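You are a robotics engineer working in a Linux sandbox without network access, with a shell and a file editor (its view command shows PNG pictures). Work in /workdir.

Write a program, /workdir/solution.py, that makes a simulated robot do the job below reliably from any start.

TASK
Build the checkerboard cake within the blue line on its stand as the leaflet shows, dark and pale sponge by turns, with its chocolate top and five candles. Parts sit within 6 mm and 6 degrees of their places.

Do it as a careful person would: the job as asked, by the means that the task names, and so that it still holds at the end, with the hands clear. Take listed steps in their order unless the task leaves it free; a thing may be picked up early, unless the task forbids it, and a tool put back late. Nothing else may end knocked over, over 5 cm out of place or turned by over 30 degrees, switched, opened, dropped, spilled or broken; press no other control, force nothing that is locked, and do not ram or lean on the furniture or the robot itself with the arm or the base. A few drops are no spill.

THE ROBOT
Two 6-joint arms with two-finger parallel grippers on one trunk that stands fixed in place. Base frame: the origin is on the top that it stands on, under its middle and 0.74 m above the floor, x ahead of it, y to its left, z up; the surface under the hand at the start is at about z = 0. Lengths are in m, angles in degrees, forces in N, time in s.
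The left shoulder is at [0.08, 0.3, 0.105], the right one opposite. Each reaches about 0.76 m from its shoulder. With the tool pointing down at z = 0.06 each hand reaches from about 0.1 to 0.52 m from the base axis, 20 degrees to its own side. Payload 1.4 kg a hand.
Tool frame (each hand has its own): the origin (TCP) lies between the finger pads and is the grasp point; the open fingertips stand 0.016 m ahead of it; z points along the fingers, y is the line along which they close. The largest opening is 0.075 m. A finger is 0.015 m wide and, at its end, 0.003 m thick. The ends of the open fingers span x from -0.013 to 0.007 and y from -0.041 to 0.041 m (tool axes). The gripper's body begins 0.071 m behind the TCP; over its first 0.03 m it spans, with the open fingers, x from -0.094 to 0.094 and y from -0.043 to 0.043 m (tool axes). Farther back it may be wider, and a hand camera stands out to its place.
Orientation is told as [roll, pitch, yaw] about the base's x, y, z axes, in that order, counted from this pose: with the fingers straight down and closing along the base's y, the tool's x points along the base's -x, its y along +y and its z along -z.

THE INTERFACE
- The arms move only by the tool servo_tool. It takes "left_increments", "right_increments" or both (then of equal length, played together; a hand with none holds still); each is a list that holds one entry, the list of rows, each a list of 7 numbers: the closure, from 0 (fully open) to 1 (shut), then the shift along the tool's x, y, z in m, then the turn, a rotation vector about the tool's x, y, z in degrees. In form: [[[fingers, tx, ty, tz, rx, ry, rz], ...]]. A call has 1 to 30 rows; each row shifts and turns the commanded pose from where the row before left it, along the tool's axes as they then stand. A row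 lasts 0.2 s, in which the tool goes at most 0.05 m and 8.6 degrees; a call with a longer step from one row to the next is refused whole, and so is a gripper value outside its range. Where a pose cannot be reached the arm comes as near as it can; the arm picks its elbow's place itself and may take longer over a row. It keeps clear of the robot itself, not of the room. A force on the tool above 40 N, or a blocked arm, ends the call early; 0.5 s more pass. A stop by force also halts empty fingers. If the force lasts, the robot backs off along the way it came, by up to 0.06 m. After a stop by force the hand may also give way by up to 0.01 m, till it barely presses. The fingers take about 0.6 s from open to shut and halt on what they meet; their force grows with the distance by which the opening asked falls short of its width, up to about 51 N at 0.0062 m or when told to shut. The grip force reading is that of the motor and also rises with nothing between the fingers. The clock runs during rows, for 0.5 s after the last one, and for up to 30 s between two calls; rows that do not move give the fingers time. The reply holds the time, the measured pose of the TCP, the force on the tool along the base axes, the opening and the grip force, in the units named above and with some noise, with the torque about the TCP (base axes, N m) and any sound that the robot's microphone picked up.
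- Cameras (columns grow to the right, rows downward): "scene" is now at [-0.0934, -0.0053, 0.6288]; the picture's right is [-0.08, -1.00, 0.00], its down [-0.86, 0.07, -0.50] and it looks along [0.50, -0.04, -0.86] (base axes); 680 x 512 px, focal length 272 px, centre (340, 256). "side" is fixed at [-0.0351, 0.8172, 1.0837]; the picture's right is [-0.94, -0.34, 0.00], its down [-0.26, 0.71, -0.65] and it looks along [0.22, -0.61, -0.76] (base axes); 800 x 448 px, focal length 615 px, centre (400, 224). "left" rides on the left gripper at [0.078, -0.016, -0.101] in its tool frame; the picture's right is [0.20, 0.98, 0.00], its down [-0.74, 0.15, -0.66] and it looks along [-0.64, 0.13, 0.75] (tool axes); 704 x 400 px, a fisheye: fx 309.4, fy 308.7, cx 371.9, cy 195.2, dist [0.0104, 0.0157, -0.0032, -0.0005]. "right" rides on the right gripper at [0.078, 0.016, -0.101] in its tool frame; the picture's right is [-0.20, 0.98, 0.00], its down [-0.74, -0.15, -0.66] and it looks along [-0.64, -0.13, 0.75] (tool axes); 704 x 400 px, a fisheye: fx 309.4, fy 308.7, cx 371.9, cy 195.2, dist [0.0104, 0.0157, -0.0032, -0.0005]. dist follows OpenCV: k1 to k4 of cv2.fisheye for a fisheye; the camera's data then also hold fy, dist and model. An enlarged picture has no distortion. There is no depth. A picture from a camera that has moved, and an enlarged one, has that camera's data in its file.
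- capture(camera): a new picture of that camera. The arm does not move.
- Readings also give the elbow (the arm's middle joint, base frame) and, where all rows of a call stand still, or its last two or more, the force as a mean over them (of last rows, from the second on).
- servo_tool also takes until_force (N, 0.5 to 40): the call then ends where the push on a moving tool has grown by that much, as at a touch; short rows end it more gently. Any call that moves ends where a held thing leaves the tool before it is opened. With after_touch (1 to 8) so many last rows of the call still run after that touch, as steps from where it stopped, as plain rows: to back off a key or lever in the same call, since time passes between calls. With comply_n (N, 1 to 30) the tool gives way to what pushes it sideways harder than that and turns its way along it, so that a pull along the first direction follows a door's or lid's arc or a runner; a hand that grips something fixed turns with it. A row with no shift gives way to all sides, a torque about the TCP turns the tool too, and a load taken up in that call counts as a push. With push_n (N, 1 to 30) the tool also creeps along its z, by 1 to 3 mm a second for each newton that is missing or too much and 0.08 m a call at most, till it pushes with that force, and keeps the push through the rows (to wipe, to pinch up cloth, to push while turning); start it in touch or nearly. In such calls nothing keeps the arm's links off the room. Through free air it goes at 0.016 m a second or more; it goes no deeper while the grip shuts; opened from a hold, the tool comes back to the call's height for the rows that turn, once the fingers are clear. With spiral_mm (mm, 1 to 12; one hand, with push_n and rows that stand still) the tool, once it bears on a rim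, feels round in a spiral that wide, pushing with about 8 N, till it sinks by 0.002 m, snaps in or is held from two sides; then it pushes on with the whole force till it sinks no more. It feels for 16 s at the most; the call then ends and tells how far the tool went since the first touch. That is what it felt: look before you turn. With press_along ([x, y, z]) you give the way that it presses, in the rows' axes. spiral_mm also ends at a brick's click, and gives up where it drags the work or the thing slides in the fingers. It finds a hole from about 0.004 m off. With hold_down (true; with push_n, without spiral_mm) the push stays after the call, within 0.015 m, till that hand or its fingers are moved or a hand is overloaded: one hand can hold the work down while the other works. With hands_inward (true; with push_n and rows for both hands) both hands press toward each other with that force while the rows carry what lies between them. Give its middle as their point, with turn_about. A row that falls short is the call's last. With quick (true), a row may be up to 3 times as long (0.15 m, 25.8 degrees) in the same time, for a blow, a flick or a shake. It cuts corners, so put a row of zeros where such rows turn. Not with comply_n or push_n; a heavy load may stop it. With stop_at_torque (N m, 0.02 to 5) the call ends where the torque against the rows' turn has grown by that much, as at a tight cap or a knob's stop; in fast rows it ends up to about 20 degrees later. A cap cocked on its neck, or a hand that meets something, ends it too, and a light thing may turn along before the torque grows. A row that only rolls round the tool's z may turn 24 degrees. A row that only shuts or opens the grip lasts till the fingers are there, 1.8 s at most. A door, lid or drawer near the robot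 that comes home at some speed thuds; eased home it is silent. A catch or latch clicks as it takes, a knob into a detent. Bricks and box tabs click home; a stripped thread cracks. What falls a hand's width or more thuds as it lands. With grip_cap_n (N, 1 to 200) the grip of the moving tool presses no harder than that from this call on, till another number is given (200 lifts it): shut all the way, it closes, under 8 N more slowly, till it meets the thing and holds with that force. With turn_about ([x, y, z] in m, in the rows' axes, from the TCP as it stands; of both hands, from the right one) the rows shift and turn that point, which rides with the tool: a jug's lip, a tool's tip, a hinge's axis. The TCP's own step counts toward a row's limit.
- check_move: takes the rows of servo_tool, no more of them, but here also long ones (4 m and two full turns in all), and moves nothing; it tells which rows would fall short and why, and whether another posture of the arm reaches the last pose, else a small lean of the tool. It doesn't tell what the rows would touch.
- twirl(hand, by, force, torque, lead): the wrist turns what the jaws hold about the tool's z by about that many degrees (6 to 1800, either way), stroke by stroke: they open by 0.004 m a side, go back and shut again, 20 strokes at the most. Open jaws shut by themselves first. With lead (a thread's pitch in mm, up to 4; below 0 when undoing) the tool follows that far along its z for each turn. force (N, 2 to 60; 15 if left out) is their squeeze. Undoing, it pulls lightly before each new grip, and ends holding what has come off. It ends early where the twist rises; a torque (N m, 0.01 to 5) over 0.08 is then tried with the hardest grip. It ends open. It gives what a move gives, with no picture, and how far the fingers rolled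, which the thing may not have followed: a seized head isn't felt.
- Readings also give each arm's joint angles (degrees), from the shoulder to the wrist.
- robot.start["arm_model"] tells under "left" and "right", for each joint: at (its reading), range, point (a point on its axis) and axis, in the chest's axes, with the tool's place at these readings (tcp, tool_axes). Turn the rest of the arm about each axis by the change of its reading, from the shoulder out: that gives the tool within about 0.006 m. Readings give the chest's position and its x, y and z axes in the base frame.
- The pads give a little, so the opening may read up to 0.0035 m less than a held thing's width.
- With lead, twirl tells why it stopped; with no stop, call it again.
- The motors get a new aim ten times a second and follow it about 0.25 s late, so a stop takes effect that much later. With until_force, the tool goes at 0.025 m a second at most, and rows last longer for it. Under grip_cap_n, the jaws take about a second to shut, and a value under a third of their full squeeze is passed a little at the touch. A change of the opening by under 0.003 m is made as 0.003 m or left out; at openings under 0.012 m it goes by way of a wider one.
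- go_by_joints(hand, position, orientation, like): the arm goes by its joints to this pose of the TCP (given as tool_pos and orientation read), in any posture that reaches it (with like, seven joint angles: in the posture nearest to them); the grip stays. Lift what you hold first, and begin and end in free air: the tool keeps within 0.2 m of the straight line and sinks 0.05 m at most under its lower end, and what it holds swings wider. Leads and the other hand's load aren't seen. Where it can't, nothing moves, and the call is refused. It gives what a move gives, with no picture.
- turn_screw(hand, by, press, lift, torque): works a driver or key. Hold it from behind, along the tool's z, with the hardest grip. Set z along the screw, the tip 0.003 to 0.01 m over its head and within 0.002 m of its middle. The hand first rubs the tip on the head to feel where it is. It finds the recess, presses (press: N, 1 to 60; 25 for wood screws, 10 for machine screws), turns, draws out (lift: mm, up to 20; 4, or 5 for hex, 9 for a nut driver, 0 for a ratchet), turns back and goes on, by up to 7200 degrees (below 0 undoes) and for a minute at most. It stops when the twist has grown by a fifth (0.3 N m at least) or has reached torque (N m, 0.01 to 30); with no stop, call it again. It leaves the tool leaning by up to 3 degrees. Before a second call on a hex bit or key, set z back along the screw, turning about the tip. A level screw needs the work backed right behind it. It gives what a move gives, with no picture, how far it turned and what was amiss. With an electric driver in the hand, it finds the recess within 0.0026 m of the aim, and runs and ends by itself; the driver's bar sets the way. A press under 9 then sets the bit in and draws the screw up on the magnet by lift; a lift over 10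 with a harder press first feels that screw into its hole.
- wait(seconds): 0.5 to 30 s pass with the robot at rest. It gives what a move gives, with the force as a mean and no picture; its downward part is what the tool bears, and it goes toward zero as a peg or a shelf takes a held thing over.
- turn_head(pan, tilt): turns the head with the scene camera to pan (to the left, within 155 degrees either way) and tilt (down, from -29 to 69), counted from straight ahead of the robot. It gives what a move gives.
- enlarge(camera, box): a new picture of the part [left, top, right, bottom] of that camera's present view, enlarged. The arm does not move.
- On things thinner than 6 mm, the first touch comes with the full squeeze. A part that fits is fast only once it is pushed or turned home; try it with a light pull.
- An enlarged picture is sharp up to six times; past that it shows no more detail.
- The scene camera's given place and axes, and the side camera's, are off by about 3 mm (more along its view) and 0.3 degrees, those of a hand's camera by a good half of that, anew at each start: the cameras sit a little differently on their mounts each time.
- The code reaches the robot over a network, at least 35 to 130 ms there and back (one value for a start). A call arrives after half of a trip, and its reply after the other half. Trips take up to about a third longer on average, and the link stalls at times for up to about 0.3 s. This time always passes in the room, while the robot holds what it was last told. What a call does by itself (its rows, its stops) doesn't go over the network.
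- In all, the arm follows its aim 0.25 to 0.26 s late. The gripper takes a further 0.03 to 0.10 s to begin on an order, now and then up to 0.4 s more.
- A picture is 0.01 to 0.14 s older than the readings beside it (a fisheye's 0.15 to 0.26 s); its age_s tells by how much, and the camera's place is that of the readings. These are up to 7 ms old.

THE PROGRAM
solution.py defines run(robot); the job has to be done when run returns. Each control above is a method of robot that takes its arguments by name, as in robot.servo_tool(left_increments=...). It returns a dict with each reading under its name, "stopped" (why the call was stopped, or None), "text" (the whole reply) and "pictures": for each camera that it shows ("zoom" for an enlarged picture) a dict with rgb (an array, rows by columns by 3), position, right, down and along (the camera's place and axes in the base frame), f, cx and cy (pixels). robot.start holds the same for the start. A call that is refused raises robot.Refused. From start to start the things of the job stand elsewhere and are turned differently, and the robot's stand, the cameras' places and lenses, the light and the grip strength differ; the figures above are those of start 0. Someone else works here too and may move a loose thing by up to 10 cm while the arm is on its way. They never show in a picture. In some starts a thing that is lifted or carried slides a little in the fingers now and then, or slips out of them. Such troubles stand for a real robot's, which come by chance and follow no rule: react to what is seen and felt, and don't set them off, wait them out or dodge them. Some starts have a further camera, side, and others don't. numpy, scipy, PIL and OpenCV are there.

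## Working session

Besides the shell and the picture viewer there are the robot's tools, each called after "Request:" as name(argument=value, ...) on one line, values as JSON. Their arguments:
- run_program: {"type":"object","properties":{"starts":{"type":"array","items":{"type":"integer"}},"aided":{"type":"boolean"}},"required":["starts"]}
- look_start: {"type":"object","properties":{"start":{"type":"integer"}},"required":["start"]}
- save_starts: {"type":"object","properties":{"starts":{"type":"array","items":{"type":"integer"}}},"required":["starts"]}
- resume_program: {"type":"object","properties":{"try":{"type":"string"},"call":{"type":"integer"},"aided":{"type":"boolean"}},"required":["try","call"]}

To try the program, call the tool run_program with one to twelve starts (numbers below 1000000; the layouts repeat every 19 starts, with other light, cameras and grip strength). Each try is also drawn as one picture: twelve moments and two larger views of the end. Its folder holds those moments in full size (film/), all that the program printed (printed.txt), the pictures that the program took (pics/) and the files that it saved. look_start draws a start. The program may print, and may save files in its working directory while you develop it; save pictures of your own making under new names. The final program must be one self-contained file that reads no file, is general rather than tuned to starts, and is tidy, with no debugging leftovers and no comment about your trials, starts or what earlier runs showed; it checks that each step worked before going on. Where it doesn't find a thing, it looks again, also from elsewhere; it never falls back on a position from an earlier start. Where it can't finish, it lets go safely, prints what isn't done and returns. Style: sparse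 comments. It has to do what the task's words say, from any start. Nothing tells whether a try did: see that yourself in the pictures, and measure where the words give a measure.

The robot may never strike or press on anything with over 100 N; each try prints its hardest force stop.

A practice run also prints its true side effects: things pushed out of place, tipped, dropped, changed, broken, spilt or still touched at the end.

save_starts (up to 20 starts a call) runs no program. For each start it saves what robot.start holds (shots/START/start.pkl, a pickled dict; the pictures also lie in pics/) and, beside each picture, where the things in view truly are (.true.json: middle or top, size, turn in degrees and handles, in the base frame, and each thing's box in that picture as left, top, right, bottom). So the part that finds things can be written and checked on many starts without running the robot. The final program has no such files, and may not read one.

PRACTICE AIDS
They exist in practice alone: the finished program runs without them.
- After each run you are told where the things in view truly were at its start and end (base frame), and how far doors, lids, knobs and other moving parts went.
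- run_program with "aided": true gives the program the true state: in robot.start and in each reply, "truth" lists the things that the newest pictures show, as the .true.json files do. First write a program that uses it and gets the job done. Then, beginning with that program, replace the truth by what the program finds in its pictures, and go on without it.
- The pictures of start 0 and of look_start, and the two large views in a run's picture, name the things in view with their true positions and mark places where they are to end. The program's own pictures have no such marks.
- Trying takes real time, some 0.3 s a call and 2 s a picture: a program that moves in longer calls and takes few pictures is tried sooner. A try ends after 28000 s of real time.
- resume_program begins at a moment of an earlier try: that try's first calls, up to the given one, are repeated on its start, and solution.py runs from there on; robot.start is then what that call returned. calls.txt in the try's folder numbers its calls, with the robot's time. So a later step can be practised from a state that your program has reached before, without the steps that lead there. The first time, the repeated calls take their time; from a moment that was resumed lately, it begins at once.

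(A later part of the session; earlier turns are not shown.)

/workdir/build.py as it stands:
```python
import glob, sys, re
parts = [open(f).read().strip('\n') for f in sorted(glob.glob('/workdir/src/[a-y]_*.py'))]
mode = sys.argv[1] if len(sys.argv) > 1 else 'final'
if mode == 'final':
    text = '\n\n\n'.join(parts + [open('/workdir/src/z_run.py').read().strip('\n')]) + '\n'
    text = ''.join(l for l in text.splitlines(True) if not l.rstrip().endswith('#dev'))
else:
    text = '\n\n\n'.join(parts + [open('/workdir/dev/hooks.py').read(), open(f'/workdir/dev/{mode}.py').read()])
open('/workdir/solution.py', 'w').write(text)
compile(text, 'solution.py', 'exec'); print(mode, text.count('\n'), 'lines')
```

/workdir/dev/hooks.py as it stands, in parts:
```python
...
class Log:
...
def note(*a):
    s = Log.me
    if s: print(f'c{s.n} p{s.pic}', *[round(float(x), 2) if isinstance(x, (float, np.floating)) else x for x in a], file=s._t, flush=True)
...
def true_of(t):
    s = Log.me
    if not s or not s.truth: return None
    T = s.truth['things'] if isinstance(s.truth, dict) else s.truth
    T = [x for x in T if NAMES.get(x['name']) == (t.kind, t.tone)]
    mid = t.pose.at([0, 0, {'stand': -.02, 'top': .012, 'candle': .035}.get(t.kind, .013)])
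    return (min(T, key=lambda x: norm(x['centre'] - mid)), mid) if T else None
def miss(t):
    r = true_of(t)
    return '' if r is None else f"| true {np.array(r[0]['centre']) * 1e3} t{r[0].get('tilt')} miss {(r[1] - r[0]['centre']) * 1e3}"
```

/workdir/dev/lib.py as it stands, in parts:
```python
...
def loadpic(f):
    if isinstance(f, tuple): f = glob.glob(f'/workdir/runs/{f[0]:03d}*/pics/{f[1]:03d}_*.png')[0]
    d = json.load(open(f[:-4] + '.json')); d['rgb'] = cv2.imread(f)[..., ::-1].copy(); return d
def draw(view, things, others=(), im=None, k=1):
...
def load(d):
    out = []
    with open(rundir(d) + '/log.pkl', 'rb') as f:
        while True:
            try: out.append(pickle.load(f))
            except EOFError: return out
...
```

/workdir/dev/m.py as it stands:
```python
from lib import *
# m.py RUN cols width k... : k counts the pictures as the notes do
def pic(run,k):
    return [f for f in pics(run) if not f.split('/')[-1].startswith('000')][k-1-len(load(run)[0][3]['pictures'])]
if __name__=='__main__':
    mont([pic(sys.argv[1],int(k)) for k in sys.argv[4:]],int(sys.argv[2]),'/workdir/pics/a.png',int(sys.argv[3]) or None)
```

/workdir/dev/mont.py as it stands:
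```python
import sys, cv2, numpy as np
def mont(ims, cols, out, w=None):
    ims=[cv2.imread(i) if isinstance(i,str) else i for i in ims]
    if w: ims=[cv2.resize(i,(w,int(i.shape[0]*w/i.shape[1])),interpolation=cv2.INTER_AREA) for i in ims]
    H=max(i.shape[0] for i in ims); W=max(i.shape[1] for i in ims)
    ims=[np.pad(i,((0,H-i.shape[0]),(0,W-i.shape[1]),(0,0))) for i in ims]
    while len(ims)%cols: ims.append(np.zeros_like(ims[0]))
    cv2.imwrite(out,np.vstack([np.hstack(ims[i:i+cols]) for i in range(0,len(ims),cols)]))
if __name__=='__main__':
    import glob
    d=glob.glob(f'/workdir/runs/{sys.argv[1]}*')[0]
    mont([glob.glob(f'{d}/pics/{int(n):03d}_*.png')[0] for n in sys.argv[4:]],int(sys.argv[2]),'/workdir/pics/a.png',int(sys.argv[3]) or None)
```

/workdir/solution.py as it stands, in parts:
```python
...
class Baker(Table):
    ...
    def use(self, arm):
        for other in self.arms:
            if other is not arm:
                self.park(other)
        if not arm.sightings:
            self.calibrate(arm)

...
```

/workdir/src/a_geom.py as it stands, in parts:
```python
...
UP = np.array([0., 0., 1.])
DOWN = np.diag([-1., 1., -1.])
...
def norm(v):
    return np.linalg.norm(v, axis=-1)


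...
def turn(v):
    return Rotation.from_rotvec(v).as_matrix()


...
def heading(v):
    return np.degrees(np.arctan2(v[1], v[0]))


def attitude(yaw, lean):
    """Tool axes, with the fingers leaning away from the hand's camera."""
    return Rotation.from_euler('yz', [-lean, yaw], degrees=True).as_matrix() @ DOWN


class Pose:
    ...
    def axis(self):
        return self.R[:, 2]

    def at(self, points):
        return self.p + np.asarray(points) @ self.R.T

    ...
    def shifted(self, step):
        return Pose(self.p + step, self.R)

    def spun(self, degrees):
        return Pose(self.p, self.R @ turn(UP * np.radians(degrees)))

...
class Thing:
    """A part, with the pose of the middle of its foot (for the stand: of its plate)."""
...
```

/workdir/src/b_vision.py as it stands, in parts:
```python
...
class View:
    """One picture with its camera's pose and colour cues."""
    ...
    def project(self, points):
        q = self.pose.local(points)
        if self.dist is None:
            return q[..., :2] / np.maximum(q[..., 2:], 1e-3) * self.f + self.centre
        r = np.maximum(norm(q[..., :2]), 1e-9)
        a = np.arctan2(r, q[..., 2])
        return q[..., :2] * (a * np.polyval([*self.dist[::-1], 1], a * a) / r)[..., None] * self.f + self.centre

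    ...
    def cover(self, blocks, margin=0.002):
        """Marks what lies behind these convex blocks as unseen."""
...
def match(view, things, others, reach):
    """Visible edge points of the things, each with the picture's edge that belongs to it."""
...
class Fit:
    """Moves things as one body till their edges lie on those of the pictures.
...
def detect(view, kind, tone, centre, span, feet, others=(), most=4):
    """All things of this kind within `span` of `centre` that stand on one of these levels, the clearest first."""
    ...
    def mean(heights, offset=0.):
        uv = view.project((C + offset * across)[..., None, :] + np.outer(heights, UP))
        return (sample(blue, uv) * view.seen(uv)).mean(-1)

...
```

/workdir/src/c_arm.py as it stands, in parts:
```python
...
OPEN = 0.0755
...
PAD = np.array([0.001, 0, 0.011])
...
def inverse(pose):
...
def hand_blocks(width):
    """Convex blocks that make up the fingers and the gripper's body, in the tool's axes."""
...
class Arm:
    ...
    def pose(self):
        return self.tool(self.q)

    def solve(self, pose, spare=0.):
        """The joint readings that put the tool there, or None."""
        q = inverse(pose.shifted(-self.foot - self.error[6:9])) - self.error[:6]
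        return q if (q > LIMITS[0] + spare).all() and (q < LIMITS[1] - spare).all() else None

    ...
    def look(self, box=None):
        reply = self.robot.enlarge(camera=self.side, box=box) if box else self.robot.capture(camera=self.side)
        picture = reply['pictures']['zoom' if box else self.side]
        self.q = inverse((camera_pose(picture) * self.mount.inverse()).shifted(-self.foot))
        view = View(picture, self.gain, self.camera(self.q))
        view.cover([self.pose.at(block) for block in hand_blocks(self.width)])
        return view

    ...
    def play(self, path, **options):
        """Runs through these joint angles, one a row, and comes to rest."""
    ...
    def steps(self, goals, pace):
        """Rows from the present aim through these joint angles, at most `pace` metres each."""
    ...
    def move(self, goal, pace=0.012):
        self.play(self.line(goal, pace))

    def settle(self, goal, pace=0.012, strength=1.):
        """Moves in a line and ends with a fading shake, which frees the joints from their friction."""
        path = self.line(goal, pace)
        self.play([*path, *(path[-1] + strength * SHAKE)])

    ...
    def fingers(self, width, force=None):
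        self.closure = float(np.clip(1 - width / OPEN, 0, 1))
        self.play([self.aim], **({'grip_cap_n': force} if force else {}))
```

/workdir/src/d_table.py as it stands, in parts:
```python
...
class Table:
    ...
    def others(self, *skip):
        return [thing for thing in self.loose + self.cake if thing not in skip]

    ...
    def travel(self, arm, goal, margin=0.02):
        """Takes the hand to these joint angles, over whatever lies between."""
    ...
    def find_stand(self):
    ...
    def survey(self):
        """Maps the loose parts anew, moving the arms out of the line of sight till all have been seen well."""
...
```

View /workdir/pics/a.png

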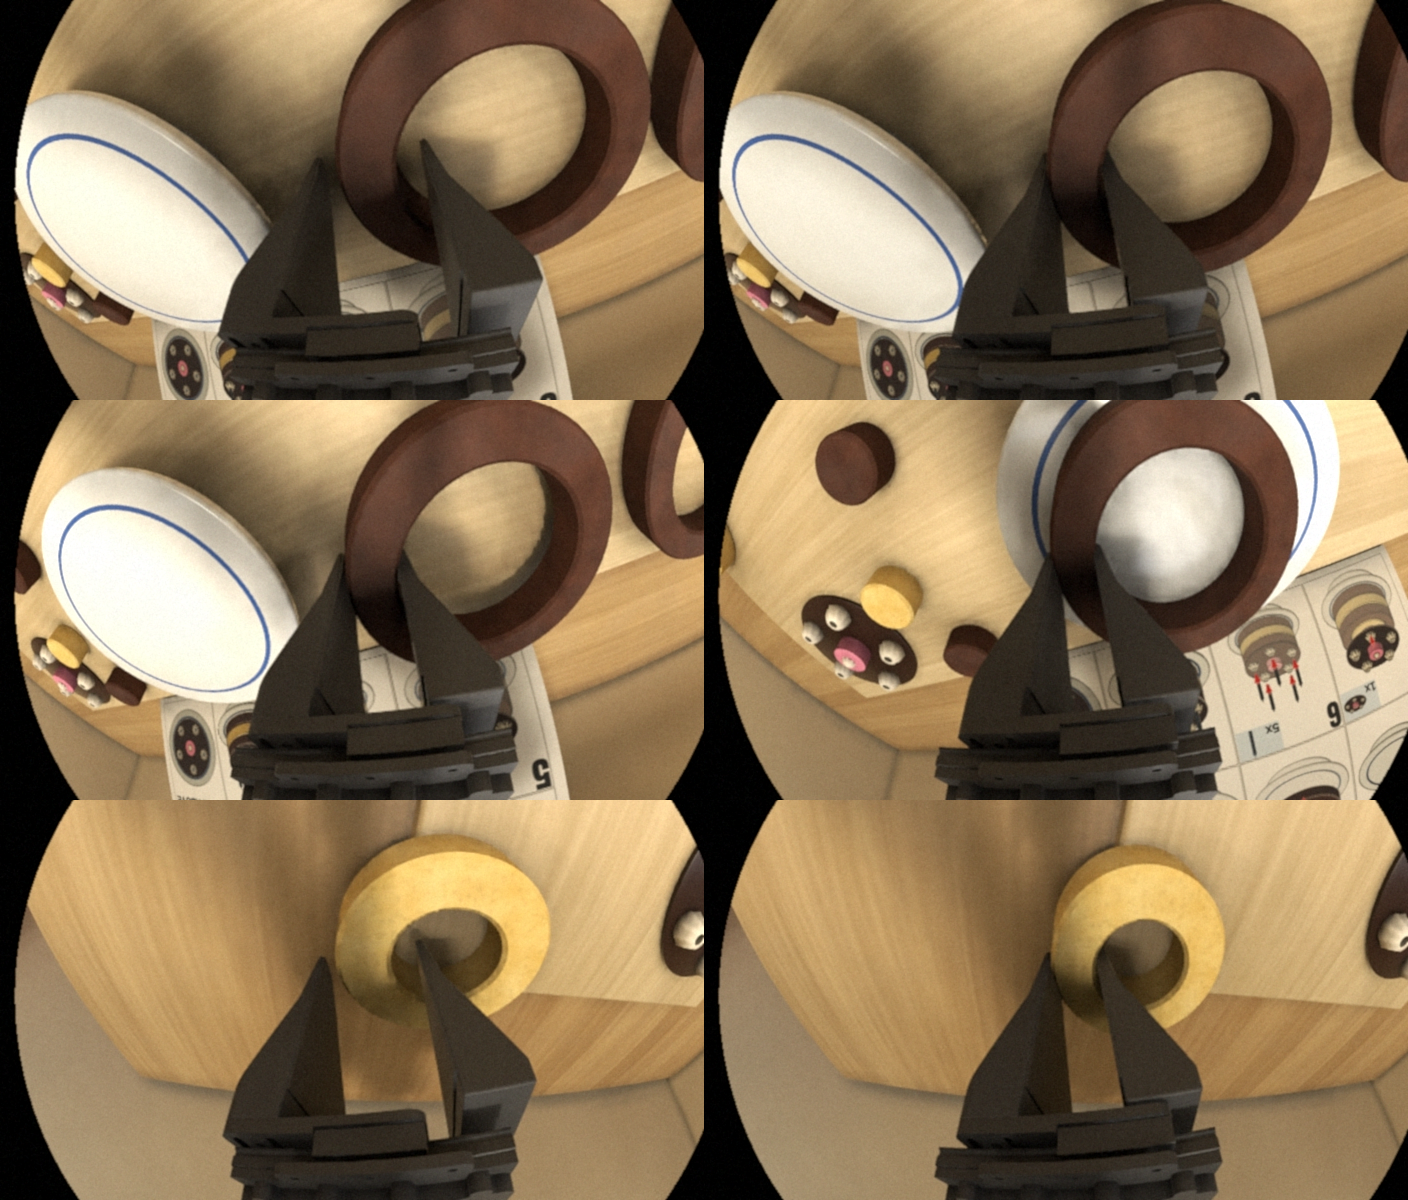

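```bash
cd /workdir/dev; ls ../runs/009_start6/film; cat > t4.py <<'E'
from m import *
ims=[]
for k,kind,tone in ((18,'large','dark'),(19,'large','dark'),(20,'large','dark'),(21,'large','dark'),(22,'large','dark'),(32,'small','pale')):
    P=loadpic(pic('009',k)); v=View(P); 
    mount=Pose([.0776,.0163,-.0998],np.array([[-0.20,0.98,0],[-0.74,-0.15,-0.66],[-0.64,-0.13,0.75]]).T)
    tool=v.pose*mount.inverse(); v.cover([tool.at(b) for b in hand_blocks(.022 if k>18 else .045)])
    best=None
    for dx in (-.01,0,.01):
      for tl in (0,10,20):
        p=tool*Pose([dx,.06 if kind=='large' else .036,.022],DOWN@turn(np.array([np.radians(-tl),0,0])))
        f=Fit([v],[Thing(kind,tone,p)],[],.02,20,(.012,.008,.005,.003,.002,.001,.001))
        if best is None or f.count>best.count: best=f
    l=tool.inverse()*best.pose
    print(k,best.quality,best.count,l.p*1e3,np.degrees(l.axis[:2]))
    ims.append(draw(v,best.things))
mont(ims,2,'../pics/a.png')
E
python3 t4.py; python3 - <<'E'
from lib import *
for e in load('009'):
    if e[0] in (32,33,34,36,38,40,61,62) and 'truth' in e[3]:
        T=e[3]['truth']; T=T['things'] if isinstance(T,dict) else T
        print(e[0],e[1],[t for t in T if 'ring' in t['name']][:2])
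E
```

```text
00_0s.png
01_13s.png
02_23s.png
03_37s.png
04_43s.png
05_58s.png
06_64s.png
07_78s.png
08_84s.png
09_95s.png
10_100s.png
11_109s.png
18 0.8922823540428105 121.35040014982224 [ 0.23 59.88 22.63] [-1.35 -0.3 ]
19 0.7644755782843646 90.20811823755503 [-14.12  57.89  30.34] [2.14 1.31]
20 0.7040780906019539 81.67305850982666 [-12.36  55.99  37.45] [1.02 8.45]
21 0.5524905531905419 71.2712813615799 [-15.62  55.96  55.96] [9.24 5.97]
22 0.5423596429137083 70.50675357878208 [-14.41  55.79  54.91] [8.88 6.33]
32 0.574299086949655 56.28131052106619 [-18.6  30.   32.6] [20.3   2.01]
32 capture [{'name': 'small vanilla sponge ring', 'centre': [0.231, -0.669, 0.027], 'size': [0.095, 0.095, 0.026], 'yaw': 16.0, 'tilt': 0, 'foot_top_z': [0.014, 0.04]}, {'name': 'large chocolate sponge ring', 'centre': [0.454, 0.09, 0.027], 'size': [0.144, 0.144, 0.026], 'yaw': -90.0, 'tilt': 0, 'foot_top_z': [0.014, 0.04]}]
33 servo_tool [{'name': 'small vanilla sponge ring', 'centre': [0.231, -0.669, 0.027], 'size': [0.095, 0.095, 0.026], 'yaw': 16.0, 'tilt': 0, 'foot_top_z': [0.014, 0.04]}, {'name': 'large chocolate sponge ring', 'centre': [0.454, 0.09, 0.027], 'size': [0.144, 0.144, 0.026], 'yaw': -90.0, 'tilt': 0, 'foot_top_z': [0.014, 0.04]}]
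34 capture [{'name': 'small vanilla sponge ring', 'centre': [0.231, -0.669, 0.027], 'size': [0.095, 0.095, 0.026], 'yaw': 16.0, 'tilt': 0, 'foot_top_z': [0.014, 0.04]}, {'name': 'large chocolate sponge ring', 'centre': [0.454, 0.09, 0.027], 'size': [0.144, 0.144, 0.026], 'yaw': -90.0, 'tilt': 0, 'foot_top_z': [0.014, 0.04]}]
36 capture [{'name': 'small vanilla sponge ring', 'centre': [0.231, -0.669, 0.027], 'size': [0.095, 0.095, 0.026], 'yaw': 16.0, 'tilt': 0, 'foot_top_z': [0.014, 0.04]}, {'name': 'large chocolate sponge ring', 'centre': [0.454, 0.09, 0.027], 'size': [0.144, 0.144, 0.026], 'yaw': -90.0, 'tilt': 0, 'foot_top_z': [0.014, 0.04]}]
38 capture [{'name': 'small vanilla sponge ring', 'centre': [0.231, -0.669, 0.027], 'size': [0.095, 0.095, 0.026], 'yaw': 16.0, 'tilt': 0, 'foot_top_z': [0.014, 0.04]}, {'name': 'large chocolate sponge ring', 'centre': [0.454, 0.09, 0.027], 'size': [0.144, 0.144, 0.026], 'yaw': -90.0, 'tilt': 0, 'foot_top_z': [0.014, 0.04]}]
40 capture [{'name': 'small vanilla sponge ring', 'centre': [0.231, -0.669, 0.027], 'size': [0.095, 0.095, 0.026], 'yaw': 16.0, 'tilt': 0, 'foot_top_z': [0.014, 0.04]}, {'name': 'large chocolate sponge ring', 'centre': [0.454, 0.09, 0.027], 'size': [0.144, 0.144, 0.026], 'yaw': -90.0, 'tilt': 0, 'foot_top_z': [0.014, 0.04]}]
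61 servo_tool [{'name': 'small vanilla sponge ring', 'centre': [0.234, -0.672, 0.027], 'size': [0.095, 0.095, 0.026], 'yaw': 10.0, 'tilt': 0, 'foot_top_z': [0.014, 0.04]}, {'name': 'large chocolate sponge ring', 'centre': [0.454, 0.09, 0.027], 'size': [0.144, 0.144, 0.026], 'yaw': -90.0, 'tilt': 0, 'foot_top_z': [0.014, 0.04]}]
62 capture [{'name': 'small vanilla sponge ring', 'centre': [0.234, -0.672, 0.027], 'size': [0.095, 0.095, 0.026], 'yaw': 10.0, 'tilt': 0, 'foot_top_z': [0.014, 0.04]}, {'name': 'large chocolate sponge ring', 'centre': [0.454, 0.09, 0.027], 'size': [0.144, 0.144, 0.026], 'yaw': -90.0, 'tilt': 0, 'foot_top_z': [0.014, 0.04]}]
```

View /workdir/pics/a.png

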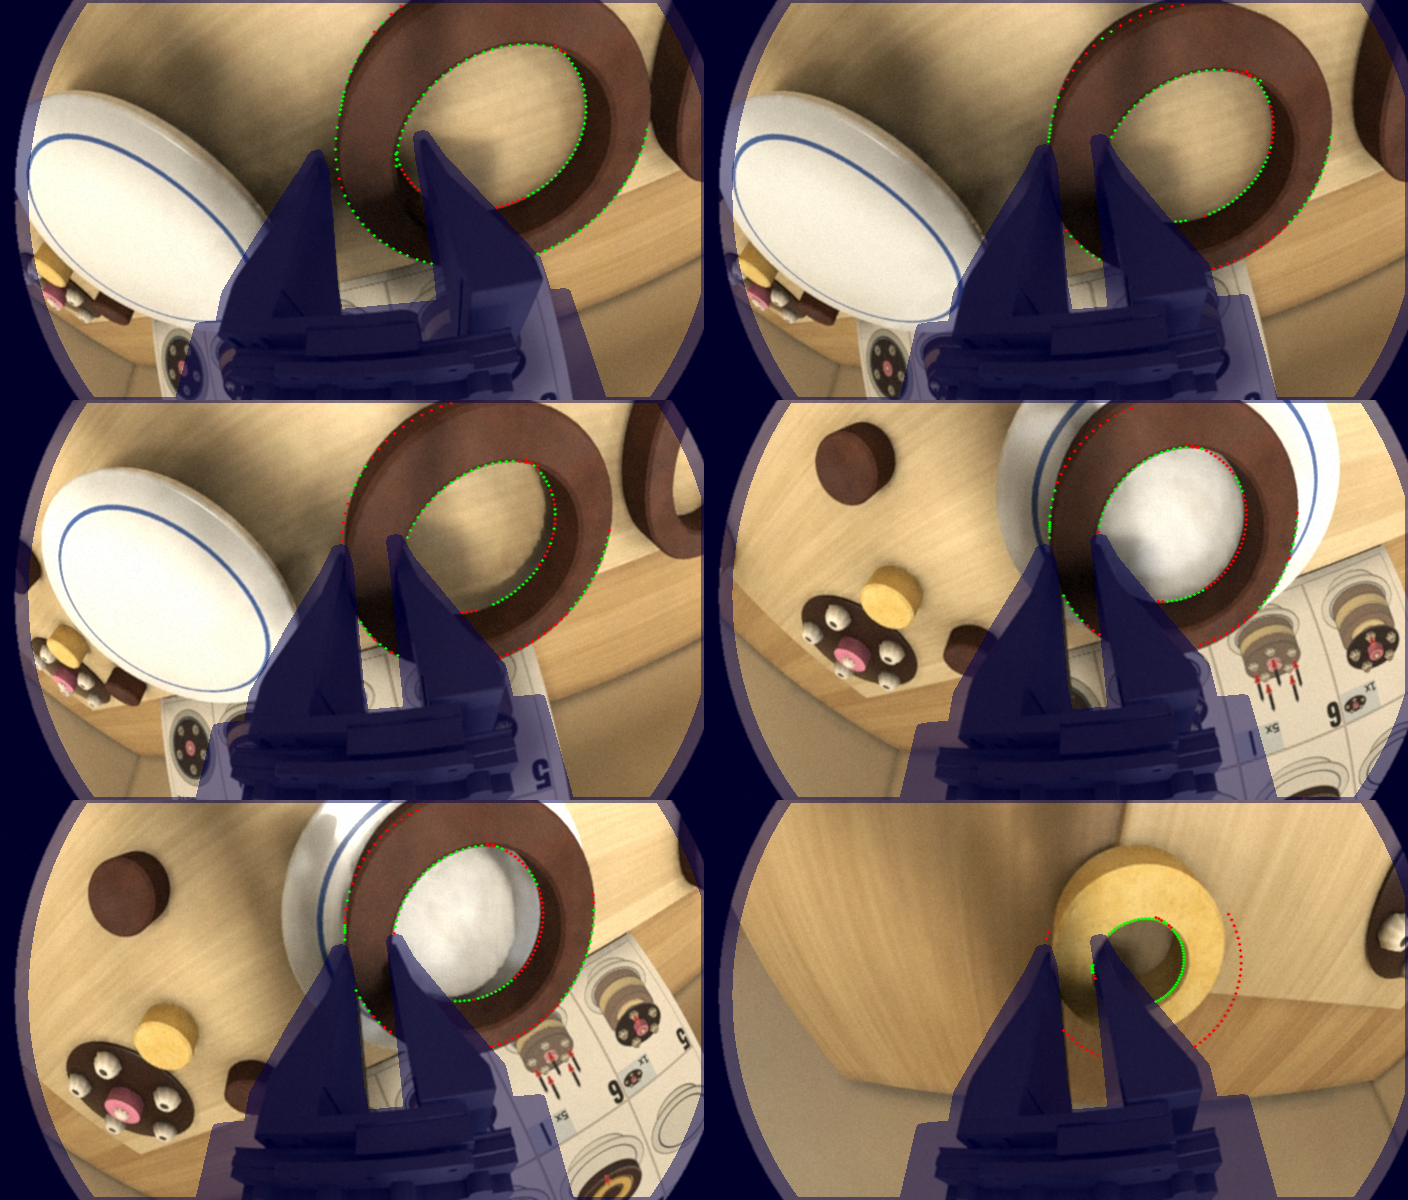

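```bash
cd /workdir/dev; cat > t5.py <<'E'
from m import *
L=load('009')
for e in L:
    if 32<=e[0]<=54 and 'truth' in e[3]:
        t=min((t for t in e[3]['truth'] if 'large choc' in t['name']),key=lambda t:t['centre'][1])
        print(e[0],e[1][:5],t['centre'],t['size'],t['yaw'],t['tilt'],t['foot_top_z'],e[3].get('right_tool_pos'),e[3].get('right_width'),e[3].get('right_grip_force')) if e[1]!='capture' else 0
class Squashed(Pose):
    def __init__(s,p,M): s.p,s.R=p,M
    def local(s,P): return (np.asarray(P)-s.p)@np.linalg.inv(s.R).T
ims=[]
for k,kind,tone,s0 in ((18,'large','dark',1),(19,'large','dark',.95),(20,'large','dark',.95),(21,'large','dark',.85),(22,'large','dark',.85),(32,'small','pale',.85)):
    P=loadpic(pic('009',k)); v=View(P); 
    mount=Pose([.0776,.0163,-.0998],np.array([[-0.20,0.98,0],[-0.74,-0.15,-0.66],[-0.64,-0.13,0.75]]).T)
    u,_,vt=np.linalg.svd(mount.R); mount.R=u@vt
    tool=v.pose*mount.inverse(); v.cover([tool.at(b) for b in hand_blocks(.022 if k>18 else .045)])
    best=None
    for dx,dz,tl in [(dx,dz,tl) for dx in (-.01,0) for dz,tl in ((.022,0),(.032,6),(.042,12))]:
        def make(x): return Squashed(tool.at(x[:3]),tool.R@np.diag([x[5],x[6],x[7]])@DOWN@turn(np.r_[x[3:5],0]))
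        x0=np.r_[dx,(.06 if kind=='large' else .036)*s0,dz,np.radians(-tl),0,1,s0,1]; x=x0.copy()
        for reach in (.012,.008,.005,.003,.002,.001,.001):
            th=Thing(kind,tone,make(x)); d=match(v,[th],[],reach); loc=th.pose.local(d[:,:3])
            f=lambda x: np.r_[((v.project(make(x).at(loc))-d[:,3:5])*d[:,5:7]).sum(1)*d[:,7]**.5/max(.5,reach*500),(x-x0)/[.02,.02,.02,.2,.2,.001,.1,.02]]
            x=least_squares(f,x,loss='cauchy',x_scale=[.01]*3+[.1]*5).x
        g=(abs(f(x)[:-8])<2)*d[:,7]
        if best is None or g.mean()>best[0]: best=g.mean(),x
    print(k,'%.2f'%best[0],best[1][:3]*1e3,np.degrees(best[1][3:5]),best[1][5:]*100)
    ims.append(draw(v,[Thing(kind,tone,make(best[1]))]))
mont(ims,2,'../pics/a.png')
E
python3 t5.py
```

```text
33 servo [0.46, -0.077, 0.028] [0.144, 0.144, 0.026] -97.0 0 [0.014, 0.041] [0.4402, -0.1284, 0.0351] 0.0224 2.1
35 servo [0.458, -0.078, 0.047] [0.144, 0.144, 0.026] -96.0 6 [0.025, 0.069] [0.4394, -0.1291, 0.0623] 0.0224 2.9
37 servo [0.422, -0.271, 0.067] [0.144, 0.144, 0.026] -91.0 0 [0.054, 0.08] [0.4071, -0.3295, 0.0867] 0.0176 11.9
39 servo [0.416, -0.266, 0.081] [0.144, 0.144, 0.026] -91.0 11 [0.052, 0.11] [0.4011, -0.3281, 0.089] 0.018 6.1
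41 servo [0.415, -0.268, 0.081] [0.144, 0.144, 0.026] -91.0 12 [0.05, 0.112] [0.4001, -0.3299, 0.0893] 0.018 5.7
43 servo [0.415, -0.268, 0.081] [0.144, 0.144, 0.026] -91.0 11 [0.05, 0.111] [0.3998, -0.3292, 0.0892] 0.018 5.7
45 servo [0.416, -0.268, 0.082] [0.144, 0.144, 0.026] -91.0 12 [0.051, 0.112] [0.4007, -0.3292, 0.09] 0.018 5.2
47 servo [0.416, -0.267, 0.082] [0.144, 0.144, 0.026] -91.0 11 [0.051, 0.113] [0.4011, -0.3287, 0.0903] 0.018 5.5
49 servo [0.417, -0.268, 0.082] [0.144, 0.144, 0.026] -91.0 12 [0.052, 0.113] [0.4022, -0.3299, 0.0907] 0.018 5.4
50 servo [0.416, -0.267, 0.078] [0.144, 0.144, 0.026] -91.0 9 [0.052, 0.103] [0.4008, -0.3294, 0.0867] 0.018 6.3
52 servo [0.416, -0.265, 0.067] [0.144, 0.144, 0.026] -91.0 0 [0.054, 0.08] [0.4008, -0.329, 0.0867] 0.0332 0.0
53 servo [0.416, -0.265, 0.067] [0.144, 0.144, 0.026] -91.0 0 [0.054, 0.08] [0.4012, -0.3287, 0.1144] 0.0332 0.0
18 0.93 [-0.1  59.91 22.02] [-0.11 -0.17] [100.   100.37  99.54]
19 0.99 [-9.34 54.59 22.2 ] [ 0.79 -0.13] [100.    91.57  97.84]
20 0.96 [-7.85 53.3  29.48] [-6.18  0.62] [100.    91.55 100.63]
21 0.98 [-3.36 48.9  34.29] [-0.07  0.42] [100.    81.11  98.76]
22 0.96 [-3.85 49.46 35.74] [-0.87 -0.6 ] [100.    82.79  99.75]
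32 0.61 [-2.34 28.78 31.3 ] [-1.46  4.11] [100.    80.31  99.68]
```

View /workdir/pics/a.png

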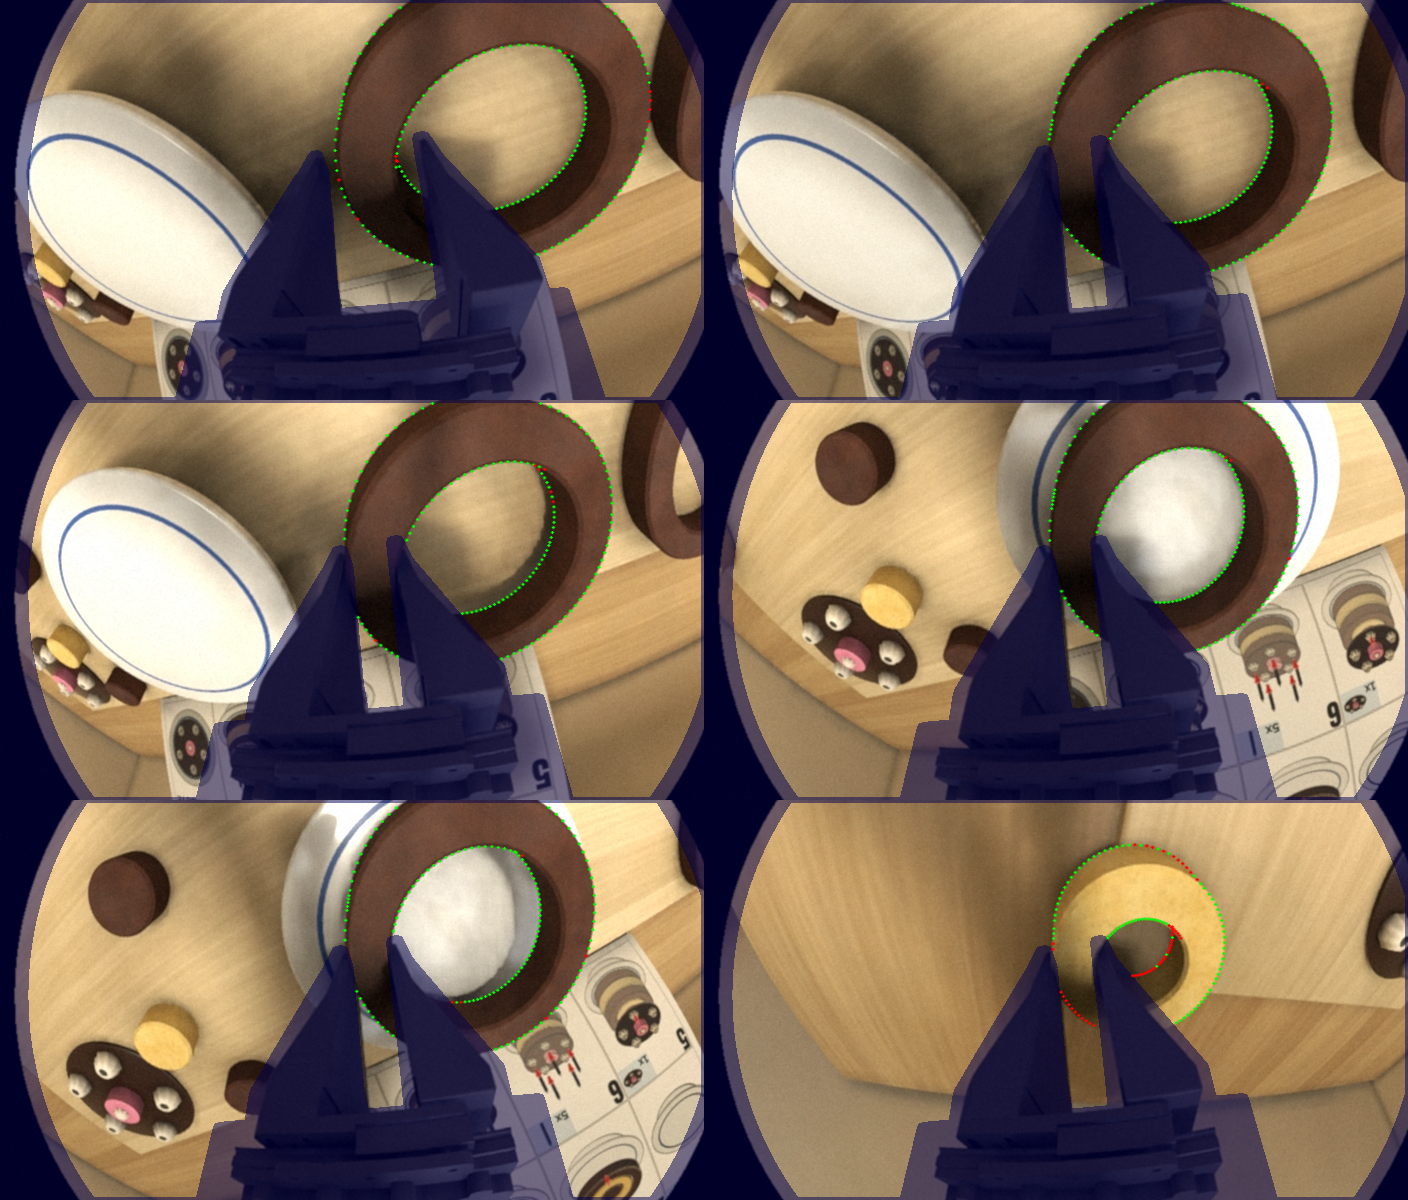

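```bash
cd /workdir; cat > dev/x_grip.py <<'E'
def run(robot):
    robot = Log(robot)
    b = Baker(robot)
    b.find_stand(); b.survey()
    arm = b.arms[0]; b.use(arm)
    def st(tag, t):
        r = true_of(t)[0]
        note('>', tag, 'w', arm.width * 1e3, 'F', robot.last.get('right_grip_force'), 'tcp', arm.pose.p * 1e3, 'true', np.array(r['centre']) * 1e3, 't', r['tilt'], 'yaw', r['yaw'], r['size'])
    def trial(t, grip, spin, w0, close, w1):
        arm.closure = 1 - w0 / OPEN
        b.travel(arm, arm.solve((t.pose.spun(spin) * grip).shifted(.04 * UP), -2))
        v = arm.look(); f = detect(v, t.kind, t.tone, t.pose.p, .03, [t.pose.p[2]], b.others(t), 1)
        if f: t.pose = f[0].pose; note('  found', f[0].quality, f[0].count, miss(t))
        else: note('  lost')
        g = t.pose.spun(spin) * grip
        arm.settle(g); st('down', t)
        close(); st('shut', t)
        arm.play([arm.aim] * 3); st('wait', t)
        arm.move(g.shifted(.06 * UP), .008); st('up', t)
        arm.play(arm.steps([arm.aim + [6, 0, 0, 0, 0, 0], arm.aim + [-6, 0, 0, 0, 0, 0], arm.aim], .02)); 
        arm.settle(g.shifted(.06 * UP)); st('swayed', t); arm.look()
        arm.move(g, .008); st('back', t)
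        arm.fingers(w1, 200); arm.move(g.shifted(.04 * UP)); st('open', t)
    near = lambda kind: min((t for t in b.loose if t.kind == kind and t.pose.p[0] > .26), key=lambda t: norm(t.pose.p - arm.foot))
    t = near('small'); az = heading(t.pose.p - arm.foot)
    for w in (.036, .039, .042):
        note('INSIDE', w)
        trial(t, Pose([0, 0, .010], attitude(0, 15)) * Pose(-PAD), az, .018, lambda: arm.fingers(w), .02)
    note('WALL small')
    trial(t, Pose([0, -.036, .0195], attitude(0, 15)) * Pose(-PAD), az, .042, lambda: arm.fingers(0, 6), .04)
    t = near('round'); az = heading(t.pose.p - arm.foot)
    for F in (4, 6):
        note('ROUND', F)
        trial(t, Pose([0, 0, .0195], attitude(0, 15)) * Pose(-PAD), az, .066, lambda: arm.fingers(0, F), .066)
    t = near('large'); az = heading(t.pose.p - arm.foot)
    for F in (5, 6, 7, 10, 20):
        note('LARGE', F)
        trial(t, Pose([0, -.0603, .008], attitude(0, 10)) * Pose(-PAD), az - 30, .044, lambda: arm.fingers(0, F), .044)
    arm.look()
E
python3 build.py x_grip
```

```text
x_grip 1027 lines
```

Request:
run_program(starts=[5], aided=true)

```text
start 5: the program ran to its end; ended at 337 s after 159 calls; force stops 0; side effects: sponge large2 broken; picture: runs/010_start5/film.png
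truly, at the start (base frame, m): cake stand middle [0.417, -0.27, 0.034], turned -90.0 degrees; chocolate sponge round middle [0.312, -0.43, 0.027], turned -90.0 degrees; small vanilla sponge ring middle [0.254, -0.676, 0.027], turned -161.0 degrees; large chocolate sponge ring middle [0.454, 0.09, 0.027], turned -90.0 degrees; vanilla sponge round middle [0.397, -0.43, 0.027], turned -90.0 degrees; small chocolate sponge ring middle [0.164, -0.53, 0.013], turned 160.0 degrees; large vanilla sponge ring middle [0.29, 0.09, 0.027], turned -90.0 degrees; chocolate sponge round middle [0.482, -0.43, 0.027], turned -90.0 degrees; small vanilla sponge ring middle [0.292, -0.07, 0.027], turned -90.0 degrees; large chocolate sponge ring middle [0.452, -0.075, 0.027], turned -90.0 degrees; chocolate cake top middle [0.442, -0.6, 0.026], turned -90.0 degrees; birthday candle middle [0.244, -0.19, 0.054], turned -90.0 degrees; birthday candle middle [0.244, -0.235, 0.054], turned -90.0 degrees; birthday candle middle [0.244, -0.28, 0.054], turned -90.0 degrees; birthday candle middle [0.244, -0.325, 0.054], turned -90.0 degrees; birthday candle middle [0.244, -0.37, 0.054], turned -90.0 degrees
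truly, at the end (base frame, m): cake stand middle [0.417, -0.27, 0.034], turned -90.0 degrees; chocolate sponge round middle [0.271, -0.49, 0.027], turned -88.0 degrees; small vanilla sponge ring middle [0.254, -0.676, 0.027], turned -161.0 degrees; large chocolate sponge ring middle [0.454, 0.09, 0.027], turned -90.0 degrees; vanilla sponge round middle [0.397, -0.43, 0.027], turned -90.0 degrees; small chocolate sponge ring middle [0.164, -0.53, 0.013], turned 160.0 degrees; large vanilla sponge ring middle [0.29, 0.09, 0.027], turned -90.0 degrees; chocolate sponge round middle [0.482, -0.43, 0.027], turned -90.0 degrees; small vanilla sponge ring middle [0.291, -0.074, 0.027], turned -90.0 degrees; large chocolate sponge ring middle [0.452, -0.08, 0.027], turned -94.0 degrees; chocolate cake top middle [0.442, -0.6, 0.026], turned -90.0 degrees; birthday candle middle [0.244, -0.19, 0.054], turned -90.0 degrees; birthday candle middle [0.244, -0.235, 0.054], turned -90.0 degrees; birthday candle middle [0.244, -0.28, 0.054], turned -90.0 degrees; birthday candle middle [0.244, -0.325, 0.054], turned -90.0 degrees; birthday candle middle [0.244, -0.37, 0.054], turned -90.0 degrees
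```

```bash
cd /workdir; sed -n '/calibrated/,$p' runs/010_start5/notes.txt | sed 's/\[0.095, 0.095, 0.026\]//; s/\[0.144, 0.144, 0.026\]//; s/\[0.047, 0.047, 0.026\]//' | grep -v '> wait\|> back'
```

```text
c26 p15 calibrated right [ 0.5  0.5 -1.6 -0.7  0.7 -0.8 -7.   0.3  0.7  0.2 -1.1 -1.7 -0.   0.   0. ]
c26 p15 INSIDE 0.04
c28 p16   found 0.67 117.66 | true [292. -70.  27.] t0 miss [0.1 4.9 2.2]
c29 p16 > down w 17.9 F 0.1 tcp [291.  -66.7  36.9] true [292. -70.  27.] t 0 yaw -90.0 
c30 p16 > shut w 30.2 F 0.0 tcp [290.8 -66.5  37. ] true [292. -71.  27.] t 0 yaw -90.0 
c32 p16 > up w 30.5 F 0.0 tcp [289.2 -68.2  91.2] true [292. -72.  81.] t 1 yaw -90.0 
c34 p16 > swayed w 30.5 F 0.1 tcp [289.9 -67.3  94.6] true [292. -71.  84.] t 0 yaw -90.0 
c38 p17 > open w 20.4 F 0.1 tcp [289.8 -67.5  72.9] true [291. -72.  27.] t 0 yaw -90.0 
c38 p17 INSIDE 0.04
c40 p18   found 0.62 108.97 | true [291. -72.  27.] t0 miss [-0.1  5.4  2.7]
c41 p18 > down w 17.4 F 0.1 tcp [289.2 -69.   36.4] true [291. -72.  27.] t 0 yaw -90.0 
c42 p18 > shut w 29.4 F 0.1 tcp [289.1 -69.   36.5] true [292. -73.  27.] t 0 yaw -89.0 
c44 p18 > up w 30.0 F 0.1 tcp [289.3 -68.8  93.2] true [292. -72.  83.] t 1 yaw -89.0 
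c46 p18 > swayed w 30.5 F 0.0 tcp [290.  -68.3  94.3] true [293. -71.  84.] t 0 yaw -89.0 
c50 p19 > open w 20.2 F 0.0 tcp [289.3 -68.   73.8] true [291. -73.  27.] t 0 yaw -89.0 
c50 p19 INSIDE 0.04
c52 p20   found 0.57 98.93 | true [291. -73.  27.] t0 miss [-0.4  5.7  2.4]
c53 p20 > down w 17.1 F 0.0 tcp [289.  -68.6  36.8] true [291. -73.  27.] t 0 yaw -89.0 
c54 p20 > shut w 30.5 F 0.1 tcp [289.  -68.4  37. ] true [291. -73.  27.] t 0 yaw -89.0 
c56 p20 > up w 30.8 F 0.0 tcp [288.9 -69.6  92.3] true [291. -73.  82.] t 0 yaw -89.0 
c58 p20 > swayed w 30.8 F 0.1 tcp [289.9 -69.4  94.8] true [292. -72.  84.] t 0 yaw -89.0 
c62 p21 > open w 19.9 F 0.1 tcp [289.5 -68.4  72.4] true [291. -74.  27.] t 0 yaw -89.0 
c62 p21 WALL small
c64 p22   found 0.62 113.8 | true [291. -74.  27.] t0 miss [-0.1  5.5  2.2]
c65 p22 > down w 42.0 F 0.0 tcp [315.6 -94.9  45.8] true [291. -74.  27.] t 0 yaw -89.0 
c66 p22 > shut w 21.8 F 3.0 tcp [315.6 -95.   45.7] true [291. -74.  27.] t 0 yaw -89.0 
c68 p22 > up w 21.8 F 2.6 tcp [314.4 -95.4 101.4] true [291. -74.  82.] t 1 yaw -90.0 
c70 p22 > swayed w 21.6 F 2.4 tcp [313.9 -95.5 104.2] true [290. -74.  85.] t 0 yaw -90.0 
c74 p23 > open w 39.8 F 0.0 tcp [314.4 -95.2  82.6] true [291. -74.  27.] t 0 yaw -90.0 
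c74 p23 ROUND 4
c76 p24   found 1.0 106.0 | true [ 312. -430.   27.] t0 miss [2.6 3.7 1.4]
c77 p24 > down w 65.8 F 0.2 tcp [ 311.9 -424.5   45.4] true [ 312. -430.   27.] t 0 yaw -90.0 
c78 p24 > shut w 39.2 F 5.2 tcp [ 313.1 -424.5   46.3] true [ 312. -430.   27.] t 0 yaw -90.0 
c80 p24 > up w 39.2 F 4.1 tcp [ 313.3 -424.2  103.4] true [ 313. -431.   84.] t 0 yaw -90.0 
c82 p24 > swayed w 39.2 F 4.6 tcp [ 313.6 -424.3  105.2] true [ 313. -430.   86.] t 0 yaw -90.0 
c86 p25 > open w 65.0 F 0.0 tcp [ 313.3 -424.2   84.8] true [ 312. -429.   27.] t 0 yaw -90.0 
c86 p25 ROUND 6
c88 p26   found 1.0 106.0 | true [ 312. -429.   27.] t0 miss [2.2 3.8 1.8]
c89 p26 > down w 65.0 F 0.1 tcp [ 312.1 -423.4   46.4] true [ 271. -490.   27.] t 0 yaw -88.0 
c90 p26 > shut w 0.0 F 31.0 tcp [ 312.3 -423.5   46.5] true [ 271. -490.   27.] t 0 yaw -88.0 
c92 p26 > up w 0.0 F 31.1 tcp [ 313.  -423.7  104.5] true [ 271. -490.   27.] t 0 yaw -88.0 
c94 p26 > swayed w 0.0 F 31.5 tcp [ 312.6 -422.6  105.3] true [ 271. -490.   27.] t 0 yaw -88.0 
c98 p27 > open w 66.1 F 0.1 tcp [ 312.  -423.8   83.1] true [ 271. -490.   27.] t 0 yaw -88.0 
c98 p27 LARGE 5
c100 p28   found 0.94 148.0 | true [452. -75.  27.] t0 miss [-1.6  6.5  1.1]
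c101 p28 > down w 44.0 F 0.0 tcp [ 449.3 -127.3   34.3] true [452. -75.  27.] t 0 yaw -90.0 
c102 p28 > shut w 21.8 F 18.5 tcp [ 449.1 -126.6   34.3] true [454. -75.  27.] t 0 yaw -92.0 
c104 p28 > up w 21.3 F 3.4 tcp [ 448.3 -128.4   88.9] true [454. -75.  81.] t 1 yaw -92.0 
c106 p28 > swayed w 21.3 F 2.8 tcp [ 448.1 -128.9   89.4] true [454. -76.  81.] t 2 yaw -92.0 
c110 p29 > open w 43.4 F 0.0 tcp [ 450.1 -128.2   70.3] true [454. -77.  27.] t 0 yaw -92.0 
c110 p29 LARGE 6
c112 p30   found 0.97 152.0 | true [454. -77.  27.] t0 miss [-2.1  7.4  1.2]
c113 p30 > down w 43.4 F 0.0 tcp [ 450.7 -128.9   34.1] true [454. -77.  27.] t 0 yaw -92.0 
c114 p30 > shut w 20.4 F 3.7 tcp [ 451.  -128.5   34.8] true [455. -76.  27.] t 0 yaw -93.0 
c116 p30 > up w 20.7 F 4.8 tcp [ 451.  -129.5   89.7] true [456. -76.  81.] t 1 yaw -93.0 
c118 p30 > swayed w 20.7 F 4.8 tcp [ 449.9 -130.1   88. ] true [454. -77.  79.] t 1 yaw -93.0 
c122 p31 > open w 43.7 F 0.1 tcp [ 451.5 -129.2   69.9] true [455. -77.  27.] t 0 yaw -93.0 
c122 p31 LARGE 7
c124 p32   found 0.97 152.46 | true [455. -77.  27.] t0 miss [-2.   6.3  1.3]
c125 p32 > down w 43.7 F 0.0 tcp [ 452.1 -129.5   34.1] true [455. -77.  27.] t 0 yaw -93.0 
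c126 p32 > shut w 20.7 F 1.8 tcp [ 452.2 -130.5   34.5] true [456. -77.  27.] t 0 yaw -94.0 
c128 p32 > up w 20.7 F 4.3 tcp [ 451.4 -129.8   90.1] true [456. -77.  82.] t 1 yaw -94.0 
c130 p32 > swayed w 20.7 F 4.8 tcp [ 451.  -131.2   89.3] true [456. -79.  81.] t 1 yaw -94.0 
c134 p33 > open w 43.7 F 0.0 tcp [ 452.3 -130.2   71.9] true [455. -79.  27.] t 0 yaw -94.0 
c134 p33 LARGE 10
c136 p34   found 0.99 154.0 | true [455. -79.  27.] t0 miss [-2.2  6.9  1.3]
c137 p34 > down w 43.7 F 0.0 tcp [ 451.6 -130.5   33.8] true [455. -79.  27.] t 0 yaw -94.0 
c138 p34 > shut w 21.3 F 9.7 tcp [ 452.  -130.6   34.2] true [456. -79.  27.] t 0 yaw -95.0 
c140 p34 > up w 19.6 F 7.5 tcp [ 450.  -131.7   87.6] true [455. -79.  79.] t 2 yaw -94.0 
c142 p34 > swayed w 19.6 F 7.0 tcp [ 450.8 -131.7   89.1] true [455. -79.  80.] t 2 yaw -94.0 
c146 p35 > open w 43.7 F 0.0 tcp [ 451.5 -131.    68.8] true [454. -80.  27.] t 0 yaw -95.0 
c146 p35 LARGE 20
c148 p36   found 0.97 151.65 | true [454. -80.  27.] t0 miss [-2.1  7.6  1.4]
c149 p36 > down w 43.7 F 0.0 tcp [ 450.3 -131.4   33.8] true [454. -80.  27.] t 0 yaw -95.0 
c150 p36 > shut w 19.3 F 14.3 tcp [ 449.8 -131.1   33.6] true [454. -80.  27.] t 0 yaw -95.0 
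c152 p36 > up w 14.3 F 15.3 tcp [ 450.  -132.5   88.7] true [454. -80.  81.] t 1 yaw -94.0 
c154 p36 > swayed w 12.9 F 15.8 tcp [ 450.5 -131.9   90.8] true [454. -79.  83.] t 1 yaw -94.0 
c158 p37 > open w 43.7 F 0.1 tcp [ 450.5 -131.3   69.5] true [452. -80.  27.] t 0 yaw -94.0 
```

```bash
cd /workdir/dev; python3 m.py 010 3 600 17 21 23 25 31 34 36 37 38
```

```text
(no output)
```

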